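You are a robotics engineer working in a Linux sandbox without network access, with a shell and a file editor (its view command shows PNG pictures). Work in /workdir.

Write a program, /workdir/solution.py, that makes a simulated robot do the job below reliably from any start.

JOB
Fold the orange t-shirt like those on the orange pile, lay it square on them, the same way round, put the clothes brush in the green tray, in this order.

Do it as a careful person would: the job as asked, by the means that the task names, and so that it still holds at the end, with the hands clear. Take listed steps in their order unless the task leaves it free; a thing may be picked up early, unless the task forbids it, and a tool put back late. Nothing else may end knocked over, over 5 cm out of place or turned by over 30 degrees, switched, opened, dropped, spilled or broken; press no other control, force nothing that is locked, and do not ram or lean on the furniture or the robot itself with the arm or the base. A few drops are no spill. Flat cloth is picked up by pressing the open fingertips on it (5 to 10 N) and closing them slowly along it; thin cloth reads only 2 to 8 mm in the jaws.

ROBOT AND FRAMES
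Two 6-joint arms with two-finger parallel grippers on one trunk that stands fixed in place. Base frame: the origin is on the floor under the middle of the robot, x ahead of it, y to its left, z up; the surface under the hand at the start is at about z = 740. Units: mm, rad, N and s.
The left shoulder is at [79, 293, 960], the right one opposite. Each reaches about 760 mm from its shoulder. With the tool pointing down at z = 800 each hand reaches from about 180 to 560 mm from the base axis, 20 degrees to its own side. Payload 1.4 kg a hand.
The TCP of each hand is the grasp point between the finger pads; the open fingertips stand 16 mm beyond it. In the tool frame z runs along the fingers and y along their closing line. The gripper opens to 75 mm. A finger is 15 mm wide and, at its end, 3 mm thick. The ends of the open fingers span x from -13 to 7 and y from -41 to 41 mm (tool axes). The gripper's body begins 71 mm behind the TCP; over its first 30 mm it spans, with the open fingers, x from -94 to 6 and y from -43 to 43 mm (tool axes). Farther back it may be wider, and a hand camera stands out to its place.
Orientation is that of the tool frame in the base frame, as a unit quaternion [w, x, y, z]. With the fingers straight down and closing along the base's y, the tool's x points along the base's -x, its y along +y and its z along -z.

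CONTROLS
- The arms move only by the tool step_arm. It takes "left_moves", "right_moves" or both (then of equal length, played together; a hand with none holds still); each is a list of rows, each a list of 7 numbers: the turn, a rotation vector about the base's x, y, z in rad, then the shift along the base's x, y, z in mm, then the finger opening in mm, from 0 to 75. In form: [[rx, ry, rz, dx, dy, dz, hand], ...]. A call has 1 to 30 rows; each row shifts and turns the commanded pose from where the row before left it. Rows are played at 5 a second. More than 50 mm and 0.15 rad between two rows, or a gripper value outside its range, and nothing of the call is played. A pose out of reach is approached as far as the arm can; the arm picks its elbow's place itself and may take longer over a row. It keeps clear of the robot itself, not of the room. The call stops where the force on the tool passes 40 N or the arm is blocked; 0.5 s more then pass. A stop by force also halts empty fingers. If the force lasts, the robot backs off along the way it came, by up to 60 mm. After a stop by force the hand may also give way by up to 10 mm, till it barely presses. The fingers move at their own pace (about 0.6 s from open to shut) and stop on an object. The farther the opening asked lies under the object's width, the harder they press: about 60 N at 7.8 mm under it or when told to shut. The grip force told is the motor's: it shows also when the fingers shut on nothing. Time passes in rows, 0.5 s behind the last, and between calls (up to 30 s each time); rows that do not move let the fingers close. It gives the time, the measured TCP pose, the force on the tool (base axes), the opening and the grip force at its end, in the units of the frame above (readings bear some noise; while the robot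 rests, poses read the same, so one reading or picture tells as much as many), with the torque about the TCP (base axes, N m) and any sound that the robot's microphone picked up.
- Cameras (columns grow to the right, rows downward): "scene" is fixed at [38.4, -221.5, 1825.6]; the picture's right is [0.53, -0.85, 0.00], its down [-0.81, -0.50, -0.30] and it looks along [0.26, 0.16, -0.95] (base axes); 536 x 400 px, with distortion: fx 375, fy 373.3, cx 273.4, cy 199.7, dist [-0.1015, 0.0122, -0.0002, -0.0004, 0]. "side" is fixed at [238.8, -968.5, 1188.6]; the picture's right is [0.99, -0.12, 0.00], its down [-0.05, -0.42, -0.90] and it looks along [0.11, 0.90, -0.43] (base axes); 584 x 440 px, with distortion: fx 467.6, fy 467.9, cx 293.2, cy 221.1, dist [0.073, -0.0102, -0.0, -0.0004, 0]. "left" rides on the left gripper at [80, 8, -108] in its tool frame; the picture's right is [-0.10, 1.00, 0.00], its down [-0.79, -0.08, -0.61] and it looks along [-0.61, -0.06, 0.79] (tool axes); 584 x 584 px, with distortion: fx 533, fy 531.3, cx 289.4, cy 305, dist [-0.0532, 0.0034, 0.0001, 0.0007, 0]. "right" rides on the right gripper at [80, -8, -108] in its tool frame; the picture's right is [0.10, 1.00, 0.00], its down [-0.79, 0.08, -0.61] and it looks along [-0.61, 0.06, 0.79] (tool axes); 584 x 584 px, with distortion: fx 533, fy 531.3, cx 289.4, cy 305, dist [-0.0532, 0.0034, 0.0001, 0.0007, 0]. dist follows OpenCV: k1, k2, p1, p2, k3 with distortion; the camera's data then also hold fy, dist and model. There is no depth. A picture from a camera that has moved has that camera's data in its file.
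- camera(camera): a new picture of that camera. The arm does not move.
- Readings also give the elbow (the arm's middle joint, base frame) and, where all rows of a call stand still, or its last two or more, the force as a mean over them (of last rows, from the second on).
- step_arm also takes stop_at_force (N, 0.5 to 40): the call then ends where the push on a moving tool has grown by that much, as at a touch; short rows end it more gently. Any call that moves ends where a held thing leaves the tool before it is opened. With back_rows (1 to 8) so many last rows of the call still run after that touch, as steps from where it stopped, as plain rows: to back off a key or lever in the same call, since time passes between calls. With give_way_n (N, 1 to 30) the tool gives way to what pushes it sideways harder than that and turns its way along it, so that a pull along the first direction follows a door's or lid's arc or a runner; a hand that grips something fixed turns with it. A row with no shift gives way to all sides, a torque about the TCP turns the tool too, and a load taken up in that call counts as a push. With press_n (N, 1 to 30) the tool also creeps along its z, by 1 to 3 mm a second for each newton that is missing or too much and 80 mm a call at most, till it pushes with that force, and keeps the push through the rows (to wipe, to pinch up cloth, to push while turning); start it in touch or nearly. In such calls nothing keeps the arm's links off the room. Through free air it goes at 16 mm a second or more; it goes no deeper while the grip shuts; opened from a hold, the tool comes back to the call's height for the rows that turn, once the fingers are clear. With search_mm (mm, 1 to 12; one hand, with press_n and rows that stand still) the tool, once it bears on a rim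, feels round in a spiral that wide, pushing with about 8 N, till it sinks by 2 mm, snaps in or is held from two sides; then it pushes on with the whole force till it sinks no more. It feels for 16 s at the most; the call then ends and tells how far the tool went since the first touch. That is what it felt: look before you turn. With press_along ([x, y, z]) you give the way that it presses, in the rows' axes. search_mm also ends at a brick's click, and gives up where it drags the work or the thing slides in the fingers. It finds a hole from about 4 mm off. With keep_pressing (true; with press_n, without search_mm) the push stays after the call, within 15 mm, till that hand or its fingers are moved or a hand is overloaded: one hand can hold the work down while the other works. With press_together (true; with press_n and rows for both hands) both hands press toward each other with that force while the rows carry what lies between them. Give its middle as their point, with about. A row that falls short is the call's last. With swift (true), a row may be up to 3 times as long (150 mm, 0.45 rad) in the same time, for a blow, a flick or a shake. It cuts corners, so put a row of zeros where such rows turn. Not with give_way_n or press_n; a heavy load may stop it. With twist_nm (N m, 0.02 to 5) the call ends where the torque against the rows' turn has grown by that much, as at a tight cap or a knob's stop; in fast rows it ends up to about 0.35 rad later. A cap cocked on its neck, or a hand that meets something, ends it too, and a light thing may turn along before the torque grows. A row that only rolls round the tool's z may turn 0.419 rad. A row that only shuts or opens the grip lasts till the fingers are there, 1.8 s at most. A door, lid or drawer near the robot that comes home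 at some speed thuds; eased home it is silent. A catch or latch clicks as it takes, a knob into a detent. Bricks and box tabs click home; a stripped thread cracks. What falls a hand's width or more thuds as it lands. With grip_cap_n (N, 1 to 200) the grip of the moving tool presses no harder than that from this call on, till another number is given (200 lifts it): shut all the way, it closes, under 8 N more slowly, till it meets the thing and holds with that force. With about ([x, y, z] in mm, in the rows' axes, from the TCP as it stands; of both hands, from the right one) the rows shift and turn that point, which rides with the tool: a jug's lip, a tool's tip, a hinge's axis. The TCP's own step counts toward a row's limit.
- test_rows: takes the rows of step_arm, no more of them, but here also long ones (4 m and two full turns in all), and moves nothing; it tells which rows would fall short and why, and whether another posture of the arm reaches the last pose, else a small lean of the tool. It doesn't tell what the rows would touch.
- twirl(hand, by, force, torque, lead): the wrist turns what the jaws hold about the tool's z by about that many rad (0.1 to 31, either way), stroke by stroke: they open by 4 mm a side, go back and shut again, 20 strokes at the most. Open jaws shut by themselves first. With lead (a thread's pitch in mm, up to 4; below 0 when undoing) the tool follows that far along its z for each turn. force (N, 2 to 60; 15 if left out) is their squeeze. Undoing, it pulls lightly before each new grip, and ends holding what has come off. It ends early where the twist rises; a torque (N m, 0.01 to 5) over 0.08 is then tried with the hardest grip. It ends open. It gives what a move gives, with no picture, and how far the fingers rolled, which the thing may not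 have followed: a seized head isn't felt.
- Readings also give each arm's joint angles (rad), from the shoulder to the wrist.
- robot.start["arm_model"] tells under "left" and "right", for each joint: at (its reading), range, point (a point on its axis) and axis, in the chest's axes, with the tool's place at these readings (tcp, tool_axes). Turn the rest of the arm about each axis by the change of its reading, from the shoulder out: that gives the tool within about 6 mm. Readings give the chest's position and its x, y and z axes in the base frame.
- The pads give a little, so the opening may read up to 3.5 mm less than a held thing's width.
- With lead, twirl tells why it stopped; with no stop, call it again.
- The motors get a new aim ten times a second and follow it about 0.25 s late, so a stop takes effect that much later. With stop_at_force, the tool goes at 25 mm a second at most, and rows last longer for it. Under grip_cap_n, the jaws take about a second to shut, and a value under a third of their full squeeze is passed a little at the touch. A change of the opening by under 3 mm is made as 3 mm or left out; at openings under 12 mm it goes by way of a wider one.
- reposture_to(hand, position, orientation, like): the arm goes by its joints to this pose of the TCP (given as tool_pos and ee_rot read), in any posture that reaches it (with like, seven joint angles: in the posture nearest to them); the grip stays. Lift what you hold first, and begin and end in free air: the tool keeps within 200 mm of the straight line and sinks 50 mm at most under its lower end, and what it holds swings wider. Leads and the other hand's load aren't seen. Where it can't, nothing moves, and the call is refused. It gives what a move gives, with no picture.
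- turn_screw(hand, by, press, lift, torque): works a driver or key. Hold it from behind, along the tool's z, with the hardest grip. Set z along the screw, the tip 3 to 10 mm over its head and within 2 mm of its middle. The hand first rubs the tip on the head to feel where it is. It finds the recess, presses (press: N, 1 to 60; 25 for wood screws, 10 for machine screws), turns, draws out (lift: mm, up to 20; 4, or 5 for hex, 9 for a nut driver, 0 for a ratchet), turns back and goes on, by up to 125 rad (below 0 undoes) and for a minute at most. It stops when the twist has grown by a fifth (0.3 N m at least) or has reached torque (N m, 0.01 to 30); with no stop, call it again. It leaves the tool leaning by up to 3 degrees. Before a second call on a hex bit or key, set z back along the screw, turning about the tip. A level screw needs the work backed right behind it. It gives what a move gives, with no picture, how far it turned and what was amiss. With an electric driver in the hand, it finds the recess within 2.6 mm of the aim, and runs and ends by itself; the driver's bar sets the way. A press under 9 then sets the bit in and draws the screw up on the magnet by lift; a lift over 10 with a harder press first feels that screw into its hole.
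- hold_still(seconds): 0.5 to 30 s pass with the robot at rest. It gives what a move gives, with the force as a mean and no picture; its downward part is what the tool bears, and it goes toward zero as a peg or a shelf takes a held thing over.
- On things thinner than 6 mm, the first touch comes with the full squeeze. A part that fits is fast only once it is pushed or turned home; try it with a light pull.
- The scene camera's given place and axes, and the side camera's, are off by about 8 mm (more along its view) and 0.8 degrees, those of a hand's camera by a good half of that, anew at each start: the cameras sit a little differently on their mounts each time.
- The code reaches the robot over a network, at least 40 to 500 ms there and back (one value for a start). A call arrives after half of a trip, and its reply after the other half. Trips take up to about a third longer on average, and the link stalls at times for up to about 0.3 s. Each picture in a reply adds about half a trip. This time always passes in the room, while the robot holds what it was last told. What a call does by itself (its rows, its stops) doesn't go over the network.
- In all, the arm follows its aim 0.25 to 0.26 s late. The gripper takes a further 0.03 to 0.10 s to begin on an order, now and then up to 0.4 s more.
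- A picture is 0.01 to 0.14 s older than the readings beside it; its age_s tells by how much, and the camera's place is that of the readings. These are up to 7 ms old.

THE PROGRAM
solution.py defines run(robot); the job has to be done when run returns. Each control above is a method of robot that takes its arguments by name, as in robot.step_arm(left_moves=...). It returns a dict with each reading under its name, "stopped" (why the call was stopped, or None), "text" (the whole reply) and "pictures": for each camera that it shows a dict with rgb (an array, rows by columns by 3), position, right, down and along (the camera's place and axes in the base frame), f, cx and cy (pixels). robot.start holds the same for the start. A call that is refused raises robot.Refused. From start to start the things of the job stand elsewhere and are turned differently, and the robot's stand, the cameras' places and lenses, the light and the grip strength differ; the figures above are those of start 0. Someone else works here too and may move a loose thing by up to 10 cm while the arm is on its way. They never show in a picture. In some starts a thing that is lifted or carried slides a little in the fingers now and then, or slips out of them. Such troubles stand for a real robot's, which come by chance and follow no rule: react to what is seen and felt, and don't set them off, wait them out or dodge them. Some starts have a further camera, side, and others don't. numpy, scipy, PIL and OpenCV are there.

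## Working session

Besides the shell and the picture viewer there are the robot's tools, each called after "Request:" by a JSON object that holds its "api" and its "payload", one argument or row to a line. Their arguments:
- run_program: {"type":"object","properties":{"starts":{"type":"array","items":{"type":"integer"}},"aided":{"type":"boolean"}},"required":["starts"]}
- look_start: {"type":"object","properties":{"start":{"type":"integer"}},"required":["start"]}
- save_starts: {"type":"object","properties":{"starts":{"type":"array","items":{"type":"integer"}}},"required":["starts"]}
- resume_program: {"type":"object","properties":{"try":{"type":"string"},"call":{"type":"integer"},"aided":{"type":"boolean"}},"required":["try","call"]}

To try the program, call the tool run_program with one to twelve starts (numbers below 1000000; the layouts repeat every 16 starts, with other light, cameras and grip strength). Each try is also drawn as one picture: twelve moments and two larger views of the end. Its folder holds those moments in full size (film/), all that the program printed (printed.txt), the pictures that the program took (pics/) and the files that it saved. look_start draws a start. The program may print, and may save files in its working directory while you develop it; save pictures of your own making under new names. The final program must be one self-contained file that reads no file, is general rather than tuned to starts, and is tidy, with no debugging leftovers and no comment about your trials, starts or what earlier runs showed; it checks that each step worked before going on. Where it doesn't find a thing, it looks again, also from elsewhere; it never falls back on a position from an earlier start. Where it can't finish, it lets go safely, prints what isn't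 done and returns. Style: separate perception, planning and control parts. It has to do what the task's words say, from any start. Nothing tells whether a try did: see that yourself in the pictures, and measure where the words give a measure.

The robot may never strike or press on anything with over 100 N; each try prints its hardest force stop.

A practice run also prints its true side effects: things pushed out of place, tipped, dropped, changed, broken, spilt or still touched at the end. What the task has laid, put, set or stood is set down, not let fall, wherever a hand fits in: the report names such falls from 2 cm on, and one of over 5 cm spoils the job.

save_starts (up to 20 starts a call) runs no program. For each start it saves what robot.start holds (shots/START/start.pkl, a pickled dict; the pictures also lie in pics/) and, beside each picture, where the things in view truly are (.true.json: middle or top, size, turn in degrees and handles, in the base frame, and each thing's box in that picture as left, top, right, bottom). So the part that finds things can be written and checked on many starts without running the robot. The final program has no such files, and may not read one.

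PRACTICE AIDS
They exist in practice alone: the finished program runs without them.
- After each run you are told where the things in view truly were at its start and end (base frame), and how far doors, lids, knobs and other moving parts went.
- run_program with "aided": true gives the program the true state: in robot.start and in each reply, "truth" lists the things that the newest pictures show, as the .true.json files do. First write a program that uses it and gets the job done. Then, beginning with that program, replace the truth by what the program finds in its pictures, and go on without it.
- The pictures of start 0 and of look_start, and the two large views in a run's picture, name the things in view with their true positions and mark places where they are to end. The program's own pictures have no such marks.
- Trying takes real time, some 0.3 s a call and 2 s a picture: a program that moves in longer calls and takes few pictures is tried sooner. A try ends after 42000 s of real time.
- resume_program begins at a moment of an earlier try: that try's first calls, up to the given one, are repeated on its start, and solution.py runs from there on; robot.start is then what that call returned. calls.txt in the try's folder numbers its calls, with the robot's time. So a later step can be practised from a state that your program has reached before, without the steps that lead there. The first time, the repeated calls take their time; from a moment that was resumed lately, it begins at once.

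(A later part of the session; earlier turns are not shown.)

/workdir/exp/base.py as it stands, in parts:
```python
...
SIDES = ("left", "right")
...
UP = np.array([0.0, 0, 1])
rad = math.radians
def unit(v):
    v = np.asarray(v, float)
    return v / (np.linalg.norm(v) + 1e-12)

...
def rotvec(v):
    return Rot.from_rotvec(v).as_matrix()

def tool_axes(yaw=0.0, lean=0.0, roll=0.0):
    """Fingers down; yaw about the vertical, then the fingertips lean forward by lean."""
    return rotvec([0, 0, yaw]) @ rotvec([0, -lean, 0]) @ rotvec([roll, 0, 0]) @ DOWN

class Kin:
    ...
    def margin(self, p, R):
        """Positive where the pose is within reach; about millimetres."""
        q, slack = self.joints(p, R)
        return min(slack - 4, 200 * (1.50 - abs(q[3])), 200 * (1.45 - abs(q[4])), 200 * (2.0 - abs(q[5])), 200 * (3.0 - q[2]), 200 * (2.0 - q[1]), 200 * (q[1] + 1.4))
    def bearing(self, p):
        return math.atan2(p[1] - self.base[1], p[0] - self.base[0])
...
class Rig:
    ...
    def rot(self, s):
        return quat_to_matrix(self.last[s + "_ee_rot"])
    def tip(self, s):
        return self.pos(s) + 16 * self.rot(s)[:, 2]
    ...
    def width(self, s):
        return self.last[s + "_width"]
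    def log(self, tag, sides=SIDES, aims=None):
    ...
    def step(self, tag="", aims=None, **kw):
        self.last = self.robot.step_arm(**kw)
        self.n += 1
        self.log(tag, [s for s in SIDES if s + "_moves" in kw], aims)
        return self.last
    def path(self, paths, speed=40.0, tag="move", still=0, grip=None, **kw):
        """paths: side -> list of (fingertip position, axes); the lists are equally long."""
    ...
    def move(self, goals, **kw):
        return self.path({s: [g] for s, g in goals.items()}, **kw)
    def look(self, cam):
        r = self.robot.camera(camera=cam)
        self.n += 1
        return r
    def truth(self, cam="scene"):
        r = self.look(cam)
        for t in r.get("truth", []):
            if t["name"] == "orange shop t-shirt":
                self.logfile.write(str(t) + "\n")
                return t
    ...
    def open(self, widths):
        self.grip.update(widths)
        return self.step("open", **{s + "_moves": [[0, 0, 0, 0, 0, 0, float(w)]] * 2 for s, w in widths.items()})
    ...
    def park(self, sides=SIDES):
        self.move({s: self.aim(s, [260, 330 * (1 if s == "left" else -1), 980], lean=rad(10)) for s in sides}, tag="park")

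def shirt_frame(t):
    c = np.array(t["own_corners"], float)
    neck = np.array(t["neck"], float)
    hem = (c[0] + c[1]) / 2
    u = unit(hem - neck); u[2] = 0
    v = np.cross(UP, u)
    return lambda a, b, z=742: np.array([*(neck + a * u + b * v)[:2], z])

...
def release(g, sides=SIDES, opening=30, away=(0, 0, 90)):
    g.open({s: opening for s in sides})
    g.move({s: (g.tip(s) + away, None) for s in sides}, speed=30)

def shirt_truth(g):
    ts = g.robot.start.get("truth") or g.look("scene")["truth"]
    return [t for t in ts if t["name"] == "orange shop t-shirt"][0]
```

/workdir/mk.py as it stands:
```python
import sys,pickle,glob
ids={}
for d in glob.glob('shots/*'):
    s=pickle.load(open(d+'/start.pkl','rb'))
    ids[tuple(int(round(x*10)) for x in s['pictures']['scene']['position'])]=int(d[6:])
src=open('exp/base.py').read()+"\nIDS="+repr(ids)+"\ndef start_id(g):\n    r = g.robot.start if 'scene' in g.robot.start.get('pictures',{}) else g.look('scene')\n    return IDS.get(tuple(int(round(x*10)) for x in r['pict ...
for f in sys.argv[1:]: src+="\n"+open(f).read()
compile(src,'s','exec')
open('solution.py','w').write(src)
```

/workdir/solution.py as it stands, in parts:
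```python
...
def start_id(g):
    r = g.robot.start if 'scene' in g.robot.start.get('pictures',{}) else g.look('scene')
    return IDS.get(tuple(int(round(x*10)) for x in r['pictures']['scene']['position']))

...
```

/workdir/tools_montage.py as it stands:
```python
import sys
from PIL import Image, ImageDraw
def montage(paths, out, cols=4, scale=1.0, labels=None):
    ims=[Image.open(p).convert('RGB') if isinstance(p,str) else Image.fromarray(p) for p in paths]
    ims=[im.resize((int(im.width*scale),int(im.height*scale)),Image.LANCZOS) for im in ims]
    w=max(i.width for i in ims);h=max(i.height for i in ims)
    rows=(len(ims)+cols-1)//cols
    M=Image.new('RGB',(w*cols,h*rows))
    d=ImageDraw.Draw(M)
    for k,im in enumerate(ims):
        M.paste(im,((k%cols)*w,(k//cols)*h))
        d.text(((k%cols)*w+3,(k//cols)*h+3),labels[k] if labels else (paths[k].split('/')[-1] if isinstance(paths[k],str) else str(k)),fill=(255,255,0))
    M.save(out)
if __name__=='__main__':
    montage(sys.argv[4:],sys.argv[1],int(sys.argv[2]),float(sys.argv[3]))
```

```bash
cd /workdir; cat > view.py <<'E'
"""view.py RUN [idx=-1] [cols] : top-down rectified scene pictures of every start of a run"""
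import sys,glob,json,numpy as np,cv2
from PIL import Image
from tools_montage import montage
def load(f):
    p=json.load(open(f[:-4]+'.json')); p={k:(np.array(v) if isinstance(v,list) else v) for k,v in p.items()}
    p['rgb']=np.array(Image.open(f).convert('RGB')); return p
def proj(p,P):
    d=P-p['position']; x=d@p['right']/(d@p['along']); y=d@p['down']/(d@p['along'])
    k1,k2,p1,p2,k3=p['dist']; r2=x*x+y*y; s=1+k1*r2+k2*r2*r2+k3*r2**3
    return np.stack([p['f']*(x*s+2*p1*x*y+p2*(r2+2*x*x))+p['cx'],p['fy']*(y*s+p1*(r2+2*y*y)+2*p2*x*y)+p['cy']],-1)
def top(f,xr=(780,180),yr=(420,-330),step=1.9,z=745):
    p=load(f)
    X,Y=np.meshgrid(np.arange(xr[0],xr[1],-step),np.arange(yr[0],yr[1],-step),indexing='ij')
    uv=proj(p,np.stack([X,Y,X*0+z],-1)).astype(np.float32)
    im=cv2.remap(p['rgb'],uv[...,0],uv[...,1],cv2.INTER_CUBIC)
    for x in range(0,1000,100):
        for y in range(-700,700,100):
            r,c=int((xr[0]-x)/step),int((yr[0]-y)/step)
            if 0<=r<im.shape[0] and 0<=c<im.shape[1]: cv2.circle(im,(c,r),2 if (y==0 and x==500) else 1,(0,0,255),-1)
    return im
def dirs(run): return sorted(glob.glob(f'runs/{int(run):03d}_*'),key=lambda d:int(''.join(c for c in d.split('start')[-1].split('_')[0] if c.isdigit())))
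if __name__=='__main__':
    idx=[int(i) for i in (sys.argv[2] if len(sys.argv)>2 else '-1').split(',')]
    ims=[];lab=[]
    for d in dirs(sys.argv[1]):
        fs=sorted(glob.glob(d+'/pics/*scene.png'))
        for i in idx:
            if -len(fs)<=i<len(fs): ims.append(top(fs[i]));lab.append(d[9:]+' '+fs[i].split('/')[-1][:3])
    montage(ims,'tmp/a.png',int(sys.argv[3]) if len(sys.argv)>3 else 4,1,lab)
E
python3 view.py 7; ls runs/007_start0; head -30 runs/007_start0/log.txt | cut -c1-420
```

```text
calls.txt
film
film.png
log.txt
pics
printed.txt
solution.py
[1] approach t=2.3 | l tip=[632.  130.2 806.1] err=[-7  0 50] 1d F=[-10   2   0] w=44.9 | r tip=[310.6 120.5 803.4] err=[ 0  0 47] 0d F=[-4 -7  0] w=44.9
      NOTE left hand out of reach, approached as far as the arm can: row 8 (row 8: the arm would meet the other arm; short by 6.0 mm and 0.017 rad)
[2] touch t=3.3 | l tip=[632.  131.1 805.6] err=[ 0  1 40] 0d F=[-3  0  1] w=44.9
      NOTE left hand out of reach, approached as far as the arm can: row 1 (row 1: the arm would meet the other arm; short by 3.0 mm and 0.0 rad)
[3] pinch t=4.4 | l tip=[632.1 130.8 805.6] F=[-2  1  1] w=44.9
      NOTE left hand out of reach, approached as far as the arm can: row 1 (row 1: the arm would meet the robot's body; short by 0.0 mm and 0.0 rad)
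[4] touch t=7.2 | r tip=[309.6 120.6 764.4] err=[-2  0  1] 0d F=[ 0 -1  1] w=44.9
[5] pinch t=16.4 | r tip=[310.9 117.  741.2] F=[-3 -5 10] w=0.0
[6] move t=19.2 | l tip=[643.7  13.3 897.4] err=[ 0 48 -9] 2d F=[ 1 -1 -2] w=0.0 | r tip=[316.7   2.  892.6] err=[  0  47 -14] 1d F=[4 4 0] w=0.0
      NOTE left hand out of reach, approached as far as the arm can: row 10 (row 10: the arm is stretched; short by 7.0 mm and 0.0 rad)
[9] move t=21.3 | l tip=[641.7  11.9 894.7] err=[   1 -118  140] 9d F=[-1  1 -1] w=0.0 | r tip=[315.3  -7.4 899. ] err=[   4 -127  145] 1d F=[3 4 1] w=0.0
      NOTE left hand out of reach, approached as far as the arm can: row 1 (row 1: the arm is stretched; short by 7.0 mm and 0.0 rad)
[10] open t=22.7 | l tip=[642.8  10.9 899.7] F=[-1  3  0] w=30.0 | r tip=[314.6  -8.3 898.7] F=[3 3 0] w=30.0
[11] move t=23.7 | l tip=[641.1  11.6 901.5] err=[ -2   1 -88] 0d F=[ 0  1 -1] w=30.0 | r tip=[315.   -8.1 927.1] err=[  0   0 -62] 0d F=[-1  0 -2] w=30.0
      NOTE left hand out of reach, approached as far as the arm can: row 1 (row 1: the arm is stretched; short by 26.0 mm and 0.0 rad)
[13] park t=27.8 | l tip=[260.5 330.5 981.3] err=[0 0 1] 1d F=[2 0 1] w=30.0 | r tip=[ 259.6 -330.8  982.2] err=[ 0 -1  2] 0d F=[ 0  1 -3] w=30.0
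{'name': 'orange shop t-shirt', 'centre': [458.0, 40.0, 742.0], 'corners': [[660.0, 193.0, 742.0], [350.0, 262.0, 742.0], [358.0, -189.0, 742.0], [664.0, -108.0, 742.0]], 'top_z': 751.0, 'own_corners': [[664.0, -108.0, 742.0], [660.0, 193.0, 742.0], [350.0, 262.0, 742.0], [358.0, -189.0, 742.0]], 'lies_open': 1.0, 'neck': [278.0, 41.0, 742.0]}
[15] approach t=32.1 | l tip=[315.8 -60.4 756.6] err=[-1  0  1] 1d F=[-2  4  1] w=44.9 | r tip=[644.1 -49.  759.6] err=[-1  0  4] 0d F=[4 1 1] w=44.9
[16] touch t=33.9 STOP=stopped in row 5 (left hand): the force on the tool changed by as much as was asked; the c | l tip=[315.6 -60.6 746. ] err=[ 0  0 29] 0d F=[0 0 2] w=44.9
[17] pinch t=39.1 | l tip=[316.9 -60.6 744. ] F=[ 2 -2 11] w=3.1
[18] touch t=40.3 STOP=stopped in row 2 (right hand): the force on the tool changed by as much as was asked; the  | r tip=[644.5 -49.6 758.4] err=[ 0  0 39] 0d F=[1 0 0] w=44.9
[19] pinch t=49.5 | r tip=[657.3 -45.2 738.9] F=[-6 -2 11] w=1.7
[20] move t=52.0 | l tip=[314.8  22.3 882. ] err=[  3 -83 -25] 0d F=[ 3 -4  0] w=3.1 | r tip=[623.8  19.1 854.4] err=[-14 -96 -51] 9d F=[ 4  2 -1] w=1.7
      NOTE right hand out of reach, approached as far as the arm can: row 8 (row 8: the arm is stretched; short by 10.0 mm and 0.0 rad)
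[23] move t=54.0 | l tip=[314.4  30.7 886.2] err=[ -3  90 133] 0d F=[ 3 -4  1] w=3.1 | r tip=[631.2  27.1 869.7] err=[-14  75 115] 5d F=[-2 -2  2] w=1.7
      NOTE right hand out of reach, approached as far as the arm can: row 1 (row 1: the arm is stretched; short by 8.0 mm and 0.017 rad)
[24] open t=55.8 | l tip=[314.6  30.9 885.8] F=[0 0 0] w=30.1 | r tip=[628.6  26.  866.7] F=[2 1 0] w=29.7
[25] move t=56.9 | l tip=[312.2  32.2 914.8] err=[ -2   1 -61] 1d F=[ 2 -2 -2] w=30.1 | r tip=[627.2  24.7 873.9] err=[ -1  -1 -83] 0d F=[ 0  0 -1] w=29.7
      NOTE right hand out of reach, approached as far as the arm can: row 1 (row 1: the arm is stretched; short by 21.0 mm and 0.0 rad)
[26] park t=60.5 | l tip=[260.6 329.5 982.4] err=[ 1 -1  2] 0d F=[-2  0 -2] w=30.1 | r tip=[ 259.3 -329.8  980.2] err=[-1  0  0] 1d F=[ 2 -1  0] w=29.7
```

View /workdir/tmp/a.png

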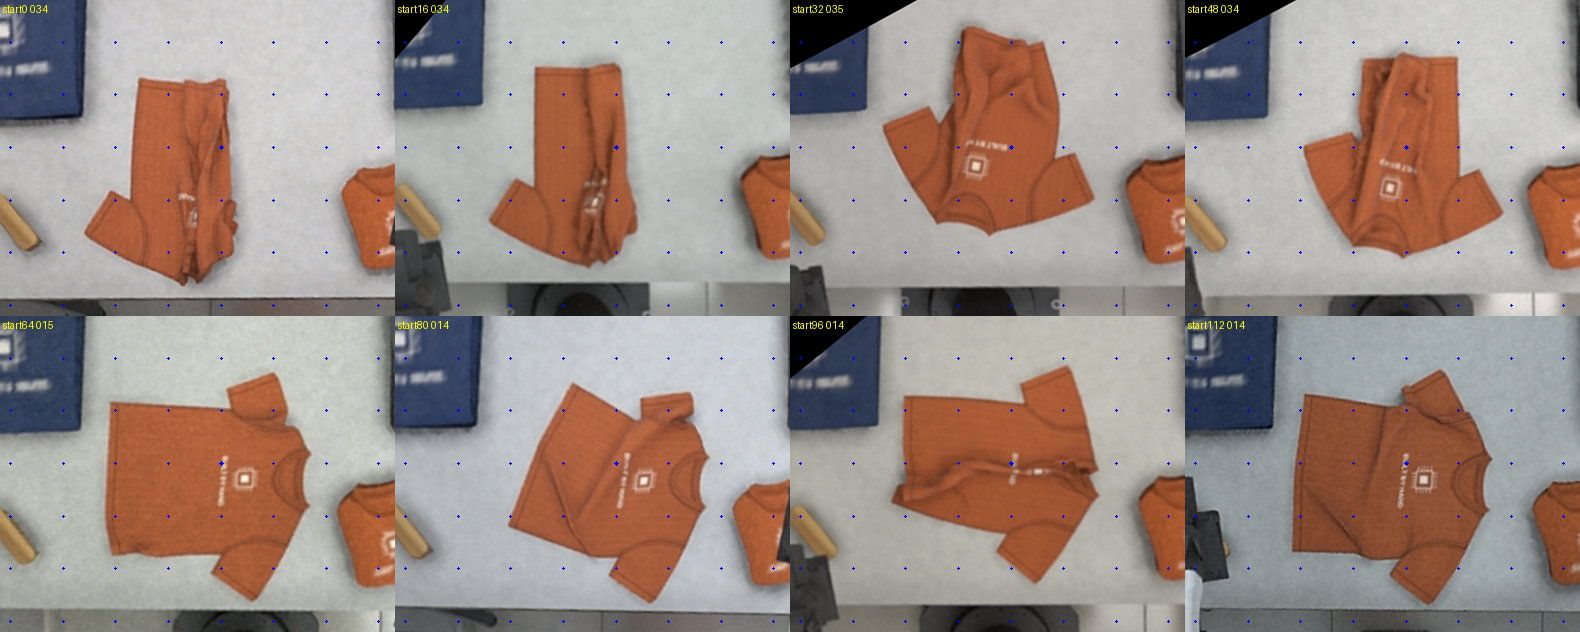

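```bash
cd /workdir
python3 - <<'E'
s=open('exp/base.py').read()
s+='''
def reach_pose(g, s, p, R, want=8.0):
    """R, tilted outward as little as brings p within reach."""
    k = g.kin[s]
    b = k.bearing(p)
    axis = np.array([math.sin(b), -math.cos(b), 0])
    best = None
    for d in range(0, 91, 1):
        Rt = rotvec(axis * rad(d)) @ R
        m = k.margin(p - 16 * Rt[:, 2], Rt)
        if m >= want:
            return p, Rt
        if best is None or m > best[0]:
            best = (m, Rt)
    return p, best[1]

def pinch_axes(g, s, p, yaw):
    k = g.kin[s]
    d = max(range(0, 44), key=lambda d: (min(k.margin(p - 16 * tool_axes(yaw, rad(d))[:, 2], tool_axes(yaw, rad(d))), 10), -d))
    return tool_axes(yaw, rad(d))

def grab2(g, goals, opening=45, press=9, along=True, together=True):
    """goals: side -> (point, yaw)"""
    R = {s: pinch_axes(g, s, p, y) for s, (p, y) in goals.items()}
    op = opening if isinstance(opening, dict) else {s: opening for s in goals}
    g.path({s: [reach_pose(g, s, p + [0, 0, 70], R[s]), (p + [0, 0, 30], R[s]), (p + [0, 0, 10], R[s])] for s, (p, y) in goals.items()}, grip=op, tag="approach")
    n = math.ceil(max(op.values()) / 5)
    for grp in ([list(goals)] if together else [[s] for s in goals]):
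        rows = {s + "_moves": [[0, 0, 0, 0, 0, 0, float(x)] for x in [op[s]] * 2 + list(np.linspace(op[s], 0, n + 1)[1:]) + [0] * 2] for s in grp}
        g.grip.update({s: 0.0 for s in grp})
        g.step("pinch", **rows, press_n=press, **({"press_along": [0, 0, -1]} if along else {}))
    print("grab", [g.width(s) for s in goals], end=" ")
    return R

def frame(neck, hem):
    neck = np.array(neck, float); u = unit(np.array(hem, float) - neck); u[2] = 0
    v = np.cross(UP, u)
    return lambda a, b, z=742: np.array([*(neck + a * u + b * v)[:2], z])

def turn_crosswise(g, P, x0, y0, A=(330, 125), B=(40, -110), **kw):
    pts = {"left": P(*A), "right": P(*B)}
    c = P(190, 0)
    u = P(1, 0) - P(0, 0)
    ang = math.pi / 2 - math.atan2(u[1], u[0])
    yaw = {"left": min(g.kin["left"].bearing(pts["left"]), 0) - rad(10), "right": rad(-10)}
    R = grab2(g, {s: (pts[s], yaw[s]) for s in SIDES}, **kw)
    def at(s, f):
        p = c + rotvec([0, 0, ang * f]) @ (pts[s] - c) + (np.array([x0, y0, 742]) - c) * f + [0, 0, 8]
        lean = math.acos(-R[s][2, 2]) * (1 - f)
        return reach_pose(g, s, p, tool_axes(yaw[s] + ang * f, lean))
    g.path({s: [at(s, f / 10) for f in range(0, 11)] for s in SIDES}, speed=20, tag="turn")
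    release(g)
    return frame([x0, y0 - 190, 742], [x0, y0 + 190, 742])
'''
open('exp/base.py','w').write(s)
E
cat > exp/e5.py <<'E'
def fold_under(g, P, sign, yaw, h=165, d_in=150, d_out=40, opening=45, a=(362, 30), roll=0, **kw):
    hands = {"left": a[0], "right": a[1]}
    R = grab2(g, {s: (P(hands[s], sign * 90), yaw[s]) for s in SIDES}, opening, **kw)
    out = (P(0, sign) - P(0, 0))
    def at(s, d, z, r=0):
        return reach_pose(g, s, P(hands[s], sign * (90 + d), 742 + z), rotvec(np.cross(UP, out) * r) @ R[s])
    g.path({s: [at(s, -d_in * (1 - math.cos(rad(d))), h * math.sin(rad(d))) for d in range(15, 91, 15)] for s in SIDES}, speed=25, still=3, tag="lift")
    g.look("side")
    g.path({s: [at(s, -d_in + (d_in + d_out) * f, h + (8 - h) * f, roll * f) for f in np.linspace(0, 1, 7)[1:]] for s in SIDES}, speed=14, tag="lay")
    release(g)
    shift = out * d_out
    return lambda a, b, z=742: P(a, b, z) + shift

def run(robot):
    g = Rig(robot)
    P = shirt_frame(shirt_truth(g))
    k = start_id(g) // 16
    P = turn_crosswise(g, P, 500, 20, along=k % 2 == 0)
    g.park(); g.truth()
    Y90 = {"left": rad(-90), "right": rad(90)}; Y0 = {"left": rad(-10), "right": rad(10)}; Y45 = {"left": rad(-45), "right": rad(45)}
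    v = [dict(yaw=Y90), dict(yaw=Y90, roll=rad(40)), dict(yaw=Y0), dict(yaw=Y0, a=(375, 14), roll=rad(30)), dict(yaw=Y45), dict(yaw=Y90, d_in=110, d_out=80, h=175, opening=55)][k]
    P = fold_under(g, P, 1, **v)
    g.park(); g.truth()
    P = fold_under(g, P, -1, **v)
    g.park(); g.truth()
    g.look("side")
E
python3 mk.py exp/e5.py
```

```text
(no output)
```

Request:
{"api": "run_program", "payload": {
  "starts": [0,16,32,48,64,80],
  "aided": true
}}

```text
start 0: the program ran to its end; ended at 87 s after 26 calls; force stops 0; side effects: none; picture: runs/008_start0/film.png
truly, at the start (base frame, mm): orange shop t-shirt middle [462.0, 35.0, 742.0], its own corners (two of the hem, then the upper outer ends) [[672.0, -109.0, 742.0], [662.0, 192.0, 743.0], [353.0, 261.0, 743.0], [369.0, -199.0, 743.0]], the middle of its top edge [282.0, 29.0, 742.0], 100% lying open; clothes brush middle [363.0, 385.0, 755.0], turned -51.0 degrees; green tray top [405.0, -495.0, 744.0], turned -90.0 degrees; folded orange t-shirt middle [377.0, -326.0, 770.0], turned -76.0 degrees; folded orange t-shirt middle [384.0, -327.0, 750.0], turned -78.0 degrees
truly, at the end (base frame, mm): orange shop t-shirt middle [500.0, 19.0, 746.0], its own corners (two of the hem, then the upper outer ends) [[577.0, 220.0, 742.0], [411.0, 210.0, 741.0], [480.0, -82.0, 741.0], [480.0, -92.0, 745.0]], the middle of its top edge [521.0, -153.0, 742.0], 65% lying open; clothes brush middle [363.0, 385.0, 755.0], turned -51.0 degrees; green tray top [405.0, -495.0, 744.0], turned -90.0 degrees; folded orange t-shirt middle [377.0, -326.0, 770.0], turned -76.0 degrees; folded orange t-shirt middle [384.0, -327.0, 750.0], turned -78.0 degrees; green tray middle [405.0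, -495.0, 750.0], turned -90.0 degrees
grab [4.2, 3.9]    !! reach right move -2
grab [4.2, 3.6] grab [3.1, 5.7]    !! reach left move -7
   !! reach right move -10

start 16: the program ran to its end; ended at 75 s after 26 calls; force stops 0; side effects: none; picture: runs/008_start16/film.png
truly, at the start (base frame, mm): orange shop t-shirt middle [462.0, 35.0, 742.0], its own corners (two of the hem, then the upper outer ends) [[672.0, -109.0, 742.0], [662.0, 192.0, 743.0], [353.0, 261.0, 743.0], [369.0, -199.0, 743.0]], the middle of its top edge [282.0, 29.0, 742.0], 100% lying open; clothes brush middle [363.0, 385.0, 755.0], turned -51.0 degrees; green tray top [405.0, -495.0, 744.0], turned -90.0 degrees; folded orange t-shirt middle [377.0, -326.0, 770.0], turned -76.0 degrees; folded orange t-shirt middle [384.0, -327.0, 750.0], turned -78.0 degrees
truly, at the end (base frame, mm): orange shop t-shirt middle [498.0, 21.0, 746.0], its own corners (two of the hem, then the upper outer ends) [[587.0, 222.0, 742.0], [419.0, 222.0, 742.0], [479.0, -86.0, 741.0], [482.0, -86.0, 745.0]], the middle of its top edge [510.0, -152.0, 742.0], 65% lying open; clothes brush middle [363.0, 385.0, 755.0], turned -51.0 degrees; green tray top [405.0, -495.0, 744.0], turned -90.0 degrees; folded orange t-shirt middle [377.0, -326.0, 770.0], turned -76.0 degrees; folded orange t-shirt middle [384.0, -327.0, 750.0], turned -78.0 degrees; green tray middle [405.0, -495.0, 750.0], turned -90.0 degrees
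grab [3.8, 3.8]    !! reach right move -3
grab [3.2, 4.3] grab [4.3, 4.3]    !! reach left move -5
   !! reach right move -3

start 32: the program ran to its end; ended at 68 s after 26 calls; force stops 0; side effects: none; picture: runs/008_start32/film.png
truly, at the start (base frame, mm): orange shop t-shirt middle [462.0, 35.0, 742.0], its own corners (two of the hem, then the upper outer ends) [[672.0, -109.0, 742.0], [662.0, 192.0, 743.0], [353.0, 261.0, 743.0], [369.0, -199.0, 743.0]], the middle of its top edge [282.0, 29.0, 742.0], 100% lying open; clothes brush middle [363.0, 385.0, 755.0], turned -51.0 degrees; green tray top [405.0, -495.0, 744.0], turned -90.0 degrees; folded orange t-shirt middle [377.0, -326.0, 770.0], turned -76.0 degrees; folded orange t-shirt middle [384.0, -327.0, 750.0], turned -78.0 degrees
truly, at the end (base frame, mm): orange shop t-shirt middle [508.0, 13.0, 745.0], its own corners (two of the hem, then the upper outer ends) [[641.0, 207.0, 751.0], [365.0, 207.0, 752.0], [435.0, -80.0, 741.0], [548.0, -86.0, 741.0]], the middle of its top edge [514.0, -158.0, 742.0], 82% lying open; clothes brush middle [363.0, 385.0, 755.0], turned -51.0 degrees; green tray top [405.0, -495.0, 744.0], turned -90.0 degrees; folded orange t-shirt middle [377.0, -326.0, 770.0], turned -76.0 degrees; folded orange t-shirt middle [384.0, -327.0, 750.0], turned -78.0 degrees; green tray middle [405.0, -495.0, 750.0], turned -90.0 degrees
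grab [4.2, 4.2]    !! reach right move -1
grab [3.0, 2.1] grab [2.7, 3.6]    !! reach left move -9
   !! reach right move -8

start 48: the program ran to its end; ended at 80 s after 26 calls; force stops 0; side effects: none; picture: runs/008_start48/film.png
truly, at the start (base frame, mm): orange shop t-shirt middle [462.0, 35.0, 742.0], its own corners (two of the hem, then the upper outer ends) [[672.0, -109.0, 742.0], [662.0, 192.0, 743.0], [353.0, 261.0, 743.0], [369.0, -199.0, 743.0]], the middle of its top edge [282.0, 29.0, 742.0], 100% lying open; clothes brush middle [363.0, 385.0, 755.0], turned -51.0 degrees; green tray top [405.0, -495.0, 744.0], turned -90.0 degrees; folded orange t-shirt middle [377.0, -326.0, 770.0], turned -76.0 degrees; folded orange t-shirt middle [384.0, -327.0, 750.0], turned -78.0 degrees; green tray middle [405.0, -495.0, 750.0], turned -90.0 degrees
truly, at the end (base frame, mm): orange shop t-shirt middle [477.0, 74.0, 747.0], its own corners (two of the hem, then the upper outer ends) [[625.0, 233.0, 742.0], [365.0, 227.0, 742.0], [469.0, -61.0, 741.0], [644.0, 112.0, 741.0]], the middle of its top edge [499.0, -74.0, 742.0], 60% lying open; clothes brush middle [363.0, 385.0, 755.0], turned -51.0 degrees; green tray top [405.0, -495.0, 744.0], turned -90.0 degrees; folded orange t-shirt middle [377.0, -326.0, 770.0], turned -76.0 degrees; folded orange t-shirt middle [384.0, -327.0, 750.0], turned -78.0 degrees; green tray middle [405.0, -495.0, 750.0], turned -90.0 degrees
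grab [3.6, 4.1]    !! reach right move -2
grab [4.8, 2.0] grab [4.4, 0.0]    !! reach left move -3
   !! reach right move -1

start 64: the program ran to its end; ended at 103 s after 26 calls; force stops 0; side effects: none; picture: runs/008_start64/film.png
truly, at the start (base frame, mm): orange shop t-shirt middle [462.0, 35.0, 742.0], its own corners (two of the hem, then the upper outer ends) [[672.0, -109.0, 742.0], [662.0, 192.0, 743.0], [353.0, 261.0, 743.0], [369.0, -199.0, 743.0]], the middle of its top edge [282.0, 29.0, 742.0], 100% lying open; clothes brush middle [363.0, 385.0, 755.0], turned -51.0 degrees; green tray top [405.0, -495.0, 744.0], turned -90.0 degrees; folded orange t-shirt middle [377.0, -326.0, 770.0], turned -76.0 degrees; folded orange t-shirt middle [384.0, -327.0, 750.0], turned -78.0 degrees
truly, at the end (base frame, mm): orange shop t-shirt middle [498.0, 8.0, 747.0], its own corners (two of the hem, then the upper outer ends) [[567.0, 199.0, 742.0], [427.0, 208.0, 742.0], [461.0, -83.0, 741.0], [514.0, -93.0, 742.0]], the middle of its top edge [513.0, -166.0, 742.0], 68% lying open; clothes brush middle [363.0, 385.0, 755.0], turned -51.0 degrees; green tray top [405.0, -495.0, 744.0], turned -90.0 degrees; folded orange t-shirt middle [377.0, -326.0, 770.0], turned -76.0 degrees; folded orange t-shirt middle [384.0, -327.0, 750.0], turned -78.0 degrees; green tray middle [405.0, -495.0, 750.0], turned -90.0 degrees
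grab [3.2, 2.8]    !! reach right move 0
grab [2.0, 3.2] grab [1.6, 2.8]    !! reach left move -5
   !! reach right move -7

start 80: the program ran to its end; ended at 88 s after 26 calls; force stops 0; side effects: none; picture: runs/008_start80/film.png
truly, at the start (base frame, mm): orange shop t-shirt middle [462.0, 35.0, 742.0], its own corners (two of the hem, then the upper outer ends) [[672.0, -109.0, 742.0], [662.0, 192.0, 743.0], [353.0, 261.0, 743.0], [369.0, -199.0, 743.0]], the middle of its top edge [282.0, 29.0, 742.0], 100% lying open; clothes brush middle [363.0, 385.0, 755.0], turned -51.0 degrees; green tray top [405.0, -495.0, 744.0], turned -90.0 degrees; folded orange t-shirt middle [377.0, -326.0, 770.0], turned -76.0 degrees; folded orange t-shirt middle [384.0, -327.0, 750.0], turned -78.0 degrees
truly, at the end (base frame, mm): orange shop t-shirt middle [489.0, 19.0, 746.0], its own corners (two of the hem, then the upper outer ends) [[605.0, 213.0, 742.0], [359.0, 222.0, 744.0], [430.0, -83.0, 741.0], [502.0, -83.0, 741.0]], the middle of its top edge [498.0, -156.0, 742.0], 75% lying open; clothes brush middle [363.0, 385.0, 755.0], turned -51.0 degrees; green tray top [405.0, -495.0, 744.0], turned -90.0 degrees; folded orange t-shirt middle [377.0, -326.0, 770.0], turned -76.0 degrees; folded orange t-shirt middle [384.0, -327.0, 750.0], turned -78.0 degrees; green tray middle [405.0, -495.0, 750.0], turned -90.0 degrees
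grab [3.7, 3.7]    !! reach right move -1
grab [5.4, 5.1] grab [5.1, 4.8]    !! reach left move -6
   !! reach right move -2
```

```bash
cd /workdir; python3 view.py 8 -2,-1 4; grep -h -B1 "pinch" runs/008_start0/log.txt runs/008_start16/log.txt | cut -c1-200 | head -20; grep -h NOTE runs/008_start*/log.txt | cut -c1-250
```

```text
[1] approach t=2.5 | l tip=[608.1 164.2 754.2] err=[0 0 2] 1d F=[-4  0  2] w=44.9 | r tip=[326.2 -79.6 753.5] err=[1 0 2] 0d F=[-1  0  2] w=44.9
[2] pinch t=11.5 | l tip=[607.1 157.9 742. ] F=[ 1 -2 11] w=4.2 | r tip=[324.2 -79.7 740.2] F=[-2 -2 10] w=3.9
--
[8] approach t=27.2 | l tip=[408.4 190.  755.1] err=[-2 -2  3] 0d F=[-1 -1  2] w=44.9 | r tip=[ 408.  -139.9  755. ] err=[-2  0  3] 0d F=[-2 -1  2] w=44.8
[9] pinch t=35.9 | l tip=[407.8 192.6 739.3] F=[-2 -1 11] w=4.2 | r tip=[ 410.8 -141.7  739.5] F=[-1  0 11] w=3.6
--
[17] approach t=55.6 | l tip=[549.3 191.2 755.9] err=[-1 -1  4] 1d F=[-1  0  2] w=45.2 | r tip=[ 550.4 -139.9  755.6] err=[0 0 4] 1d F=[0 0 1] w=44.5
[18] pinch t=70.0 | l tip=[548.6 194.4 739.4] F=[ 0 -2 11] w=3.1 | r tip=[ 544.  -142.5  739.9] F=[-1  0 12] w=5.7
--
[1] approach t=2.4 | l tip=[605.8 163.9 753.5] err=[-2 -1  1] 0d F=[-10   2   1] w=44.9 | r tip=[325.4 -80.7 754. ] err=[ 0 -1  2] 0d F=[-1  0  3] w=44.9
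[2] pinch t=11.3 | l tip=[610.4 156.7 742.3] F=[ 0  0 12] w=3.8 | r tip=[323.4 -80.9 740.1] F=[ 1 -1 12] w=3.8
--
[8] approach t=25.5 | l tip=[410.9 191.5 752.6] err=[1 0 1] 0d F=[-1  2  3] w=45.5 | r tip=[ 407.2 -139.4  754.8] err=[-3  1  3] 1d F=[-2 -2  2] w=44.7
[9] pinch t=34.3 | l tip=[410.5 194.3 739.7] F=[ 0 -1 11] w=3.2 | r tip=[ 410.7 -140.8  739.7] F=[-1  0 11] w=4.3
--
[17] approach t=51.8 | l tip=[549.5 192.7 754.3] err=[0 1 2] 1d F=[-8  2  1] w=45.2 | r tip=[ 551.  -139.6  755.4] err=[1 0 3] 1d F=[1 0 2] w=45.2
[18] pinch t=61.1 | l tip=[550.3 195.2 739.3] F=[ 1 -3 12] w=4.3 | r tip=[ 545.5 -141.7  739.9] F=[-4  0 12] w=4.3
      NOTE right hand out of reach, approached as far as the arm can: row 3 (row 3: the arm can't take that pose from this posture; short by 11.0 mm and 0.0 rad)
      NOTE left hand out of reach, approached as far as the arm can: row 3 (row 3: the arm can't take that pose from this posture; short by 7.0 mm and 0.0 rad) / right hand out of reach, approached as far as the arm can: row 3 (row 3: the arm can't t
```

View /workdir/tmp/a.png

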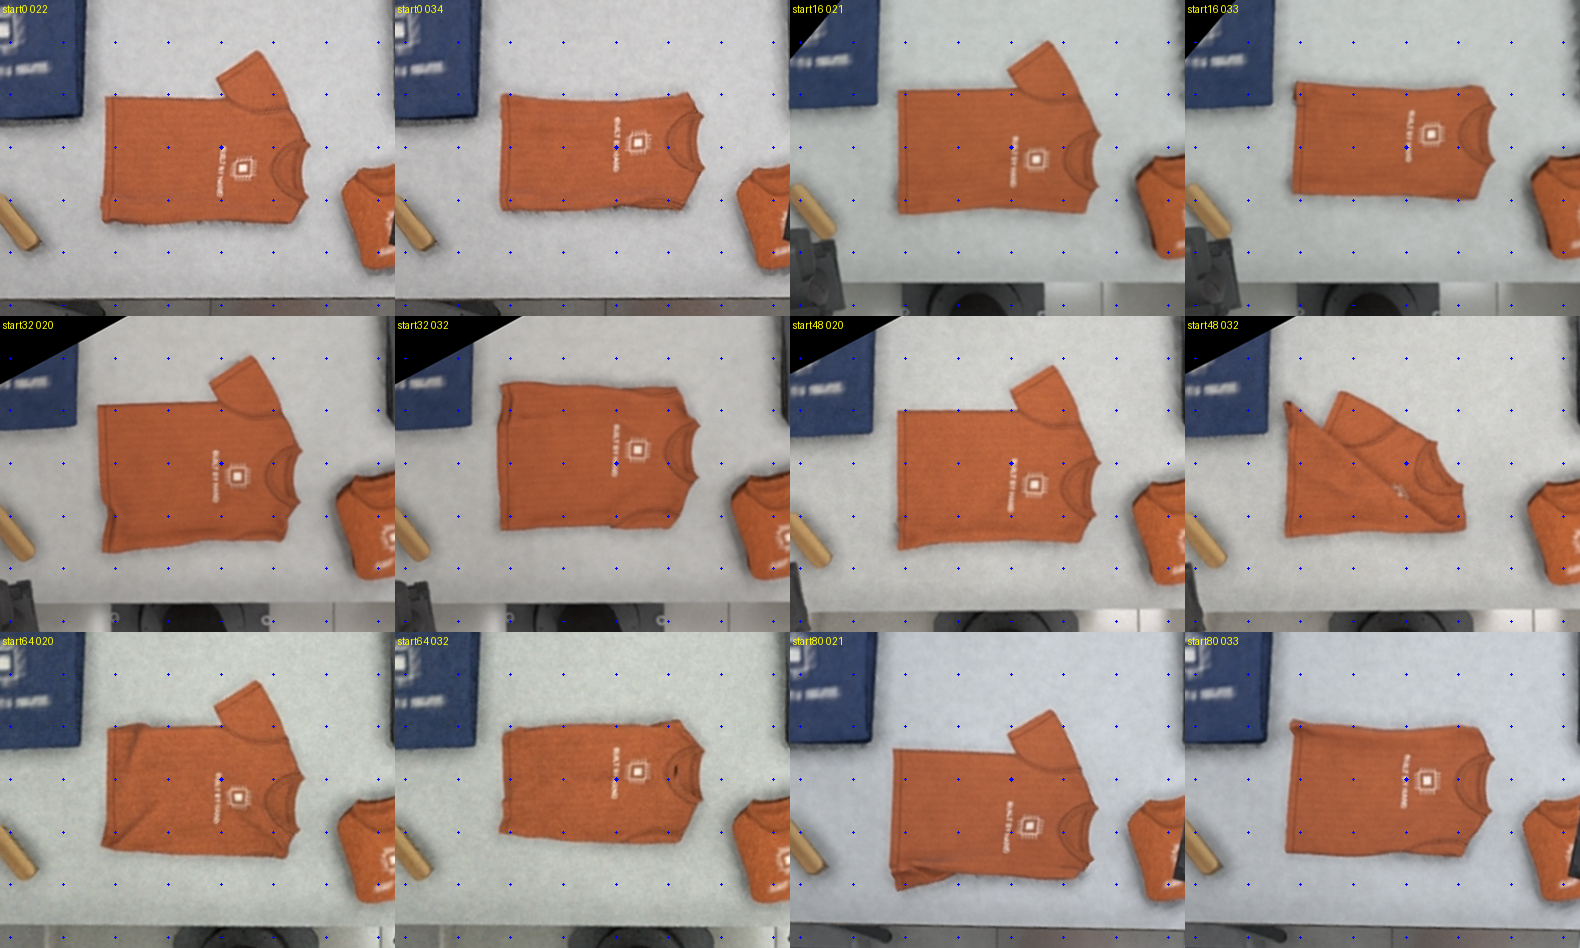

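```bash
cd /workdir
python3 - <<'E'
s=open('exp/base.py').read()
s=s.replace("(p + [0, 0, 10], R[s])]","(p + [0, 0, low], R[s])]").replace("along=True, together=True):","along=True, together=True, low=4, lean=None):")
s=s.replace("    R = {s: pinch_axes(g, s, p, y) for s, (p, y) in goals.items()}","    R = {s: pinch_axes(g, s, p, y) if lean is None else tool_axes(y, lean) for s, (p, y) in goals.items()}")
s=s.replace("g.move({s: (g.tip(s) + away, None) for s in sides}, speed=30)","g.move({s: reach_pose(g, s, g.tip(s) + away, g.rot(s)) for s in sides}, speed=30)")
s+='''
Y90 = {"left": rad(-90), "right": rad(90)}
def fold_under(g, P, sign, b=74, h=180, d_in=165, d_out=40, opening=45, a=(362, 30), roll=0, **kw):
    hands = {"left": a[0], "right": a[1]}
    u = P(1, 0) - P(0, 0)
    th = math.atan2(u[1], u[0])
    yaw = {"left": th - math.pi, "right": th}
    R = grab2(g, {s: (P(hands[s], sign * b), yaw[s]) for s in SIDES}, opening, **kw)
    out = (P(0, sign) - P(0, 0))
    def at(s, d, z, r=0):
        return reach_pose(g, s, P(hands[s], sign * (b + d), 742 + z), rotvec(np.cross(UP, out) * r) @ R[s])
    g.path({s: [at(s, -d_in * (1 - math.cos(rad(d))), h * math.sin(rad(d))) for d in range(15, 91, 15)] for s in SIDES}, speed=30, still=2, tag="lift")
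    g.path({s: [at(s, -d_in + (d_in + d_out) * f, h + (8 - h) * f, roll * f) for f in np.linspace(0, 1, 7)[1:]] for s in SIDES}, speed=16, tag="lay")
    release(g)
    shift = out * d_out
    return lambda a, b, z=742: P(a, b, z) + shift

def pile_truth(g):
    ts = g.robot.start.get("truth") or g.look("scene")["truth"]
    t = max((t for t in ts if t["name"] == "folded orange t-shirt"), key=lambda t: t["centre"][2])
    return np.array([*t["centre"][:2], 781.0]), rad(t["yaw"] + 90)

def strip_frame(t):
    c = np.array(t["own_corners"], float)
    neck = np.array(t["neck"], float)
    return frame(neck, (c[0] + c[1]) / 2)
'''
open('exp/base.py','w').write(s)
E
cat > exp/e6.py <<'E'
def carry(g, P, R, pts, pile, af, L=205, start=110, end=-95, roll=0):
    """pts: side -> b of the pinch on the line a = af"""
    c0 = P(af, 0)
    u = P(0, 0) - P(1, 0)
    th0 = math.atan2(u[1], u[0])
    pc, th1 = pile
    d = np.array([math.cos(th1), math.sin(th1), 0])
    def at(s, c, th, r=0):
        T = rotvec([0, 0, th - th0])
        return reach_pose(g, s, c + T @ (P(af, pts[s]) - c0), rotvec(np.cross(d, UP) * r) @ T @ R[s])
    top = 742 + L + 25
    g.path({s: [at(s, c0 + UP * z, th0) for z in np.linspace(20, top - 742, 6)] for s in pts}, speed=25, still=2, tag="lift")
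    g.look("side")
    c1 = pc + d * start + UP * (L + 15)
    ca = c0 + UP * (top - 742)
    cb = ca.copy(); cb[2] = c1[2]
    g.path({s: [at(s, cb, th0)] + [at(s, cb + (c1 - cb) * f, th0 + (th1 - th0) * min(1, 1.5 * f)) for f in np.linspace(0, 1, 10)[1:]] for s in pts}, speed=22, still=3, tag="carry")
    g.look("side")
    c2 = pc + d * end + UP * 14
    g.path({s: [at(s, c1 - UP * 15, th1)] + [at(s, c1 - UP * 15 + (c2 - c1 + UP * 15) * f, th1, roll * f) for f in np.linspace(0, 1, 8)[1:]] for s in pts}, speed=14, tag="lay")
    g.look("side")
    release(g, list(pts), 40)

def run(robot):
    g = Rig(robot)
    P = shirt_frame(shirt_truth(g))
    pile = pile_truth(g)
    k = start_id(g) // 16
    P = turn_crosswise(g, P, 500, 20)
    g.park(); P = strip_frame(g.truth())
    v = [dict(b=74), dict(b=74, roll=rad(35)), dict(b=70), dict(b=78, roll=rad(35)), dict(b=74, d_out=60, d_in=150), dict(b=74, opening=38), dict(b=74, roll=rad(-30)), dict(b=74, a=(355, 45))][k]
    P = fold_under(g, P, 1, **v)
    P = fold_under(g, P, -1, **v)
    g.park(); P = strip_frame(g.truth())
    af = 192
    if k in (0, 1, 6):
        R = grab2(g, {"right": (P(af, 0), 0.0)}, [60, 75, 0, 0, 0, 0, 45][k], 11, low=8)
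        carry(g, P, R, {"right": 0}, pile, af)
    elif k in (2, 3, 5):
        y, b, w = {2: (80, 75, 55), 3: (60, 60, 50), 5: (80, 55, 45)}[k]
        R = grab2(g, {"left": (P(af, -b), rad(-y)), "right": (P(af, b), rad(y))}, w, 11, low=8, lean=rad(30))
        carry(g, P, R, {"left": -b, "right": b}, pile, af)
    else:
        pts = {"left": P(340, -50), "right": P(50, 50)} if k == 4 else {"left": P(330, 0), "right": P(75, 0)}
        c = P(af, 0); ang = rad(55)
        R = grab2(g, {s: (pts[s], Y90[s] - (rad(0) if s == "left" else rad(60))) for s in SIDES}, 50, 11, low=8)
        g.path({s: [reach_pose(g, s, c + rotvec([0, 0, ang * f]) @ (pts[s] - c) + [-30 * f, 0, 8], rotvec([0, 0, ang * f]) @ R[s]) for f in np.linspace(0, 1, 8)] for s in SIDES}, speed=20)
        release(g)
        g.park(); P = strip_frame(g.truth())
        u = P(1, 0) - P(0, 0); th = math.atan2(u[1], u[0])
        R = grab2(g, {"left": (P(af, -65), th + math.pi / 2 - 2 * math.pi), "right": (P(af, 65), th - math.pi / 2)}, 55, 11, low=8, lean=rad(28))
        carry(g, P, R, {"left": -65, "right": 65}, pile, af)
    g.park(); g.truth()
    g.look("side"); g.look("right")
E
python3 mk.py exp/e6.py
```

```text
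(no output)
```

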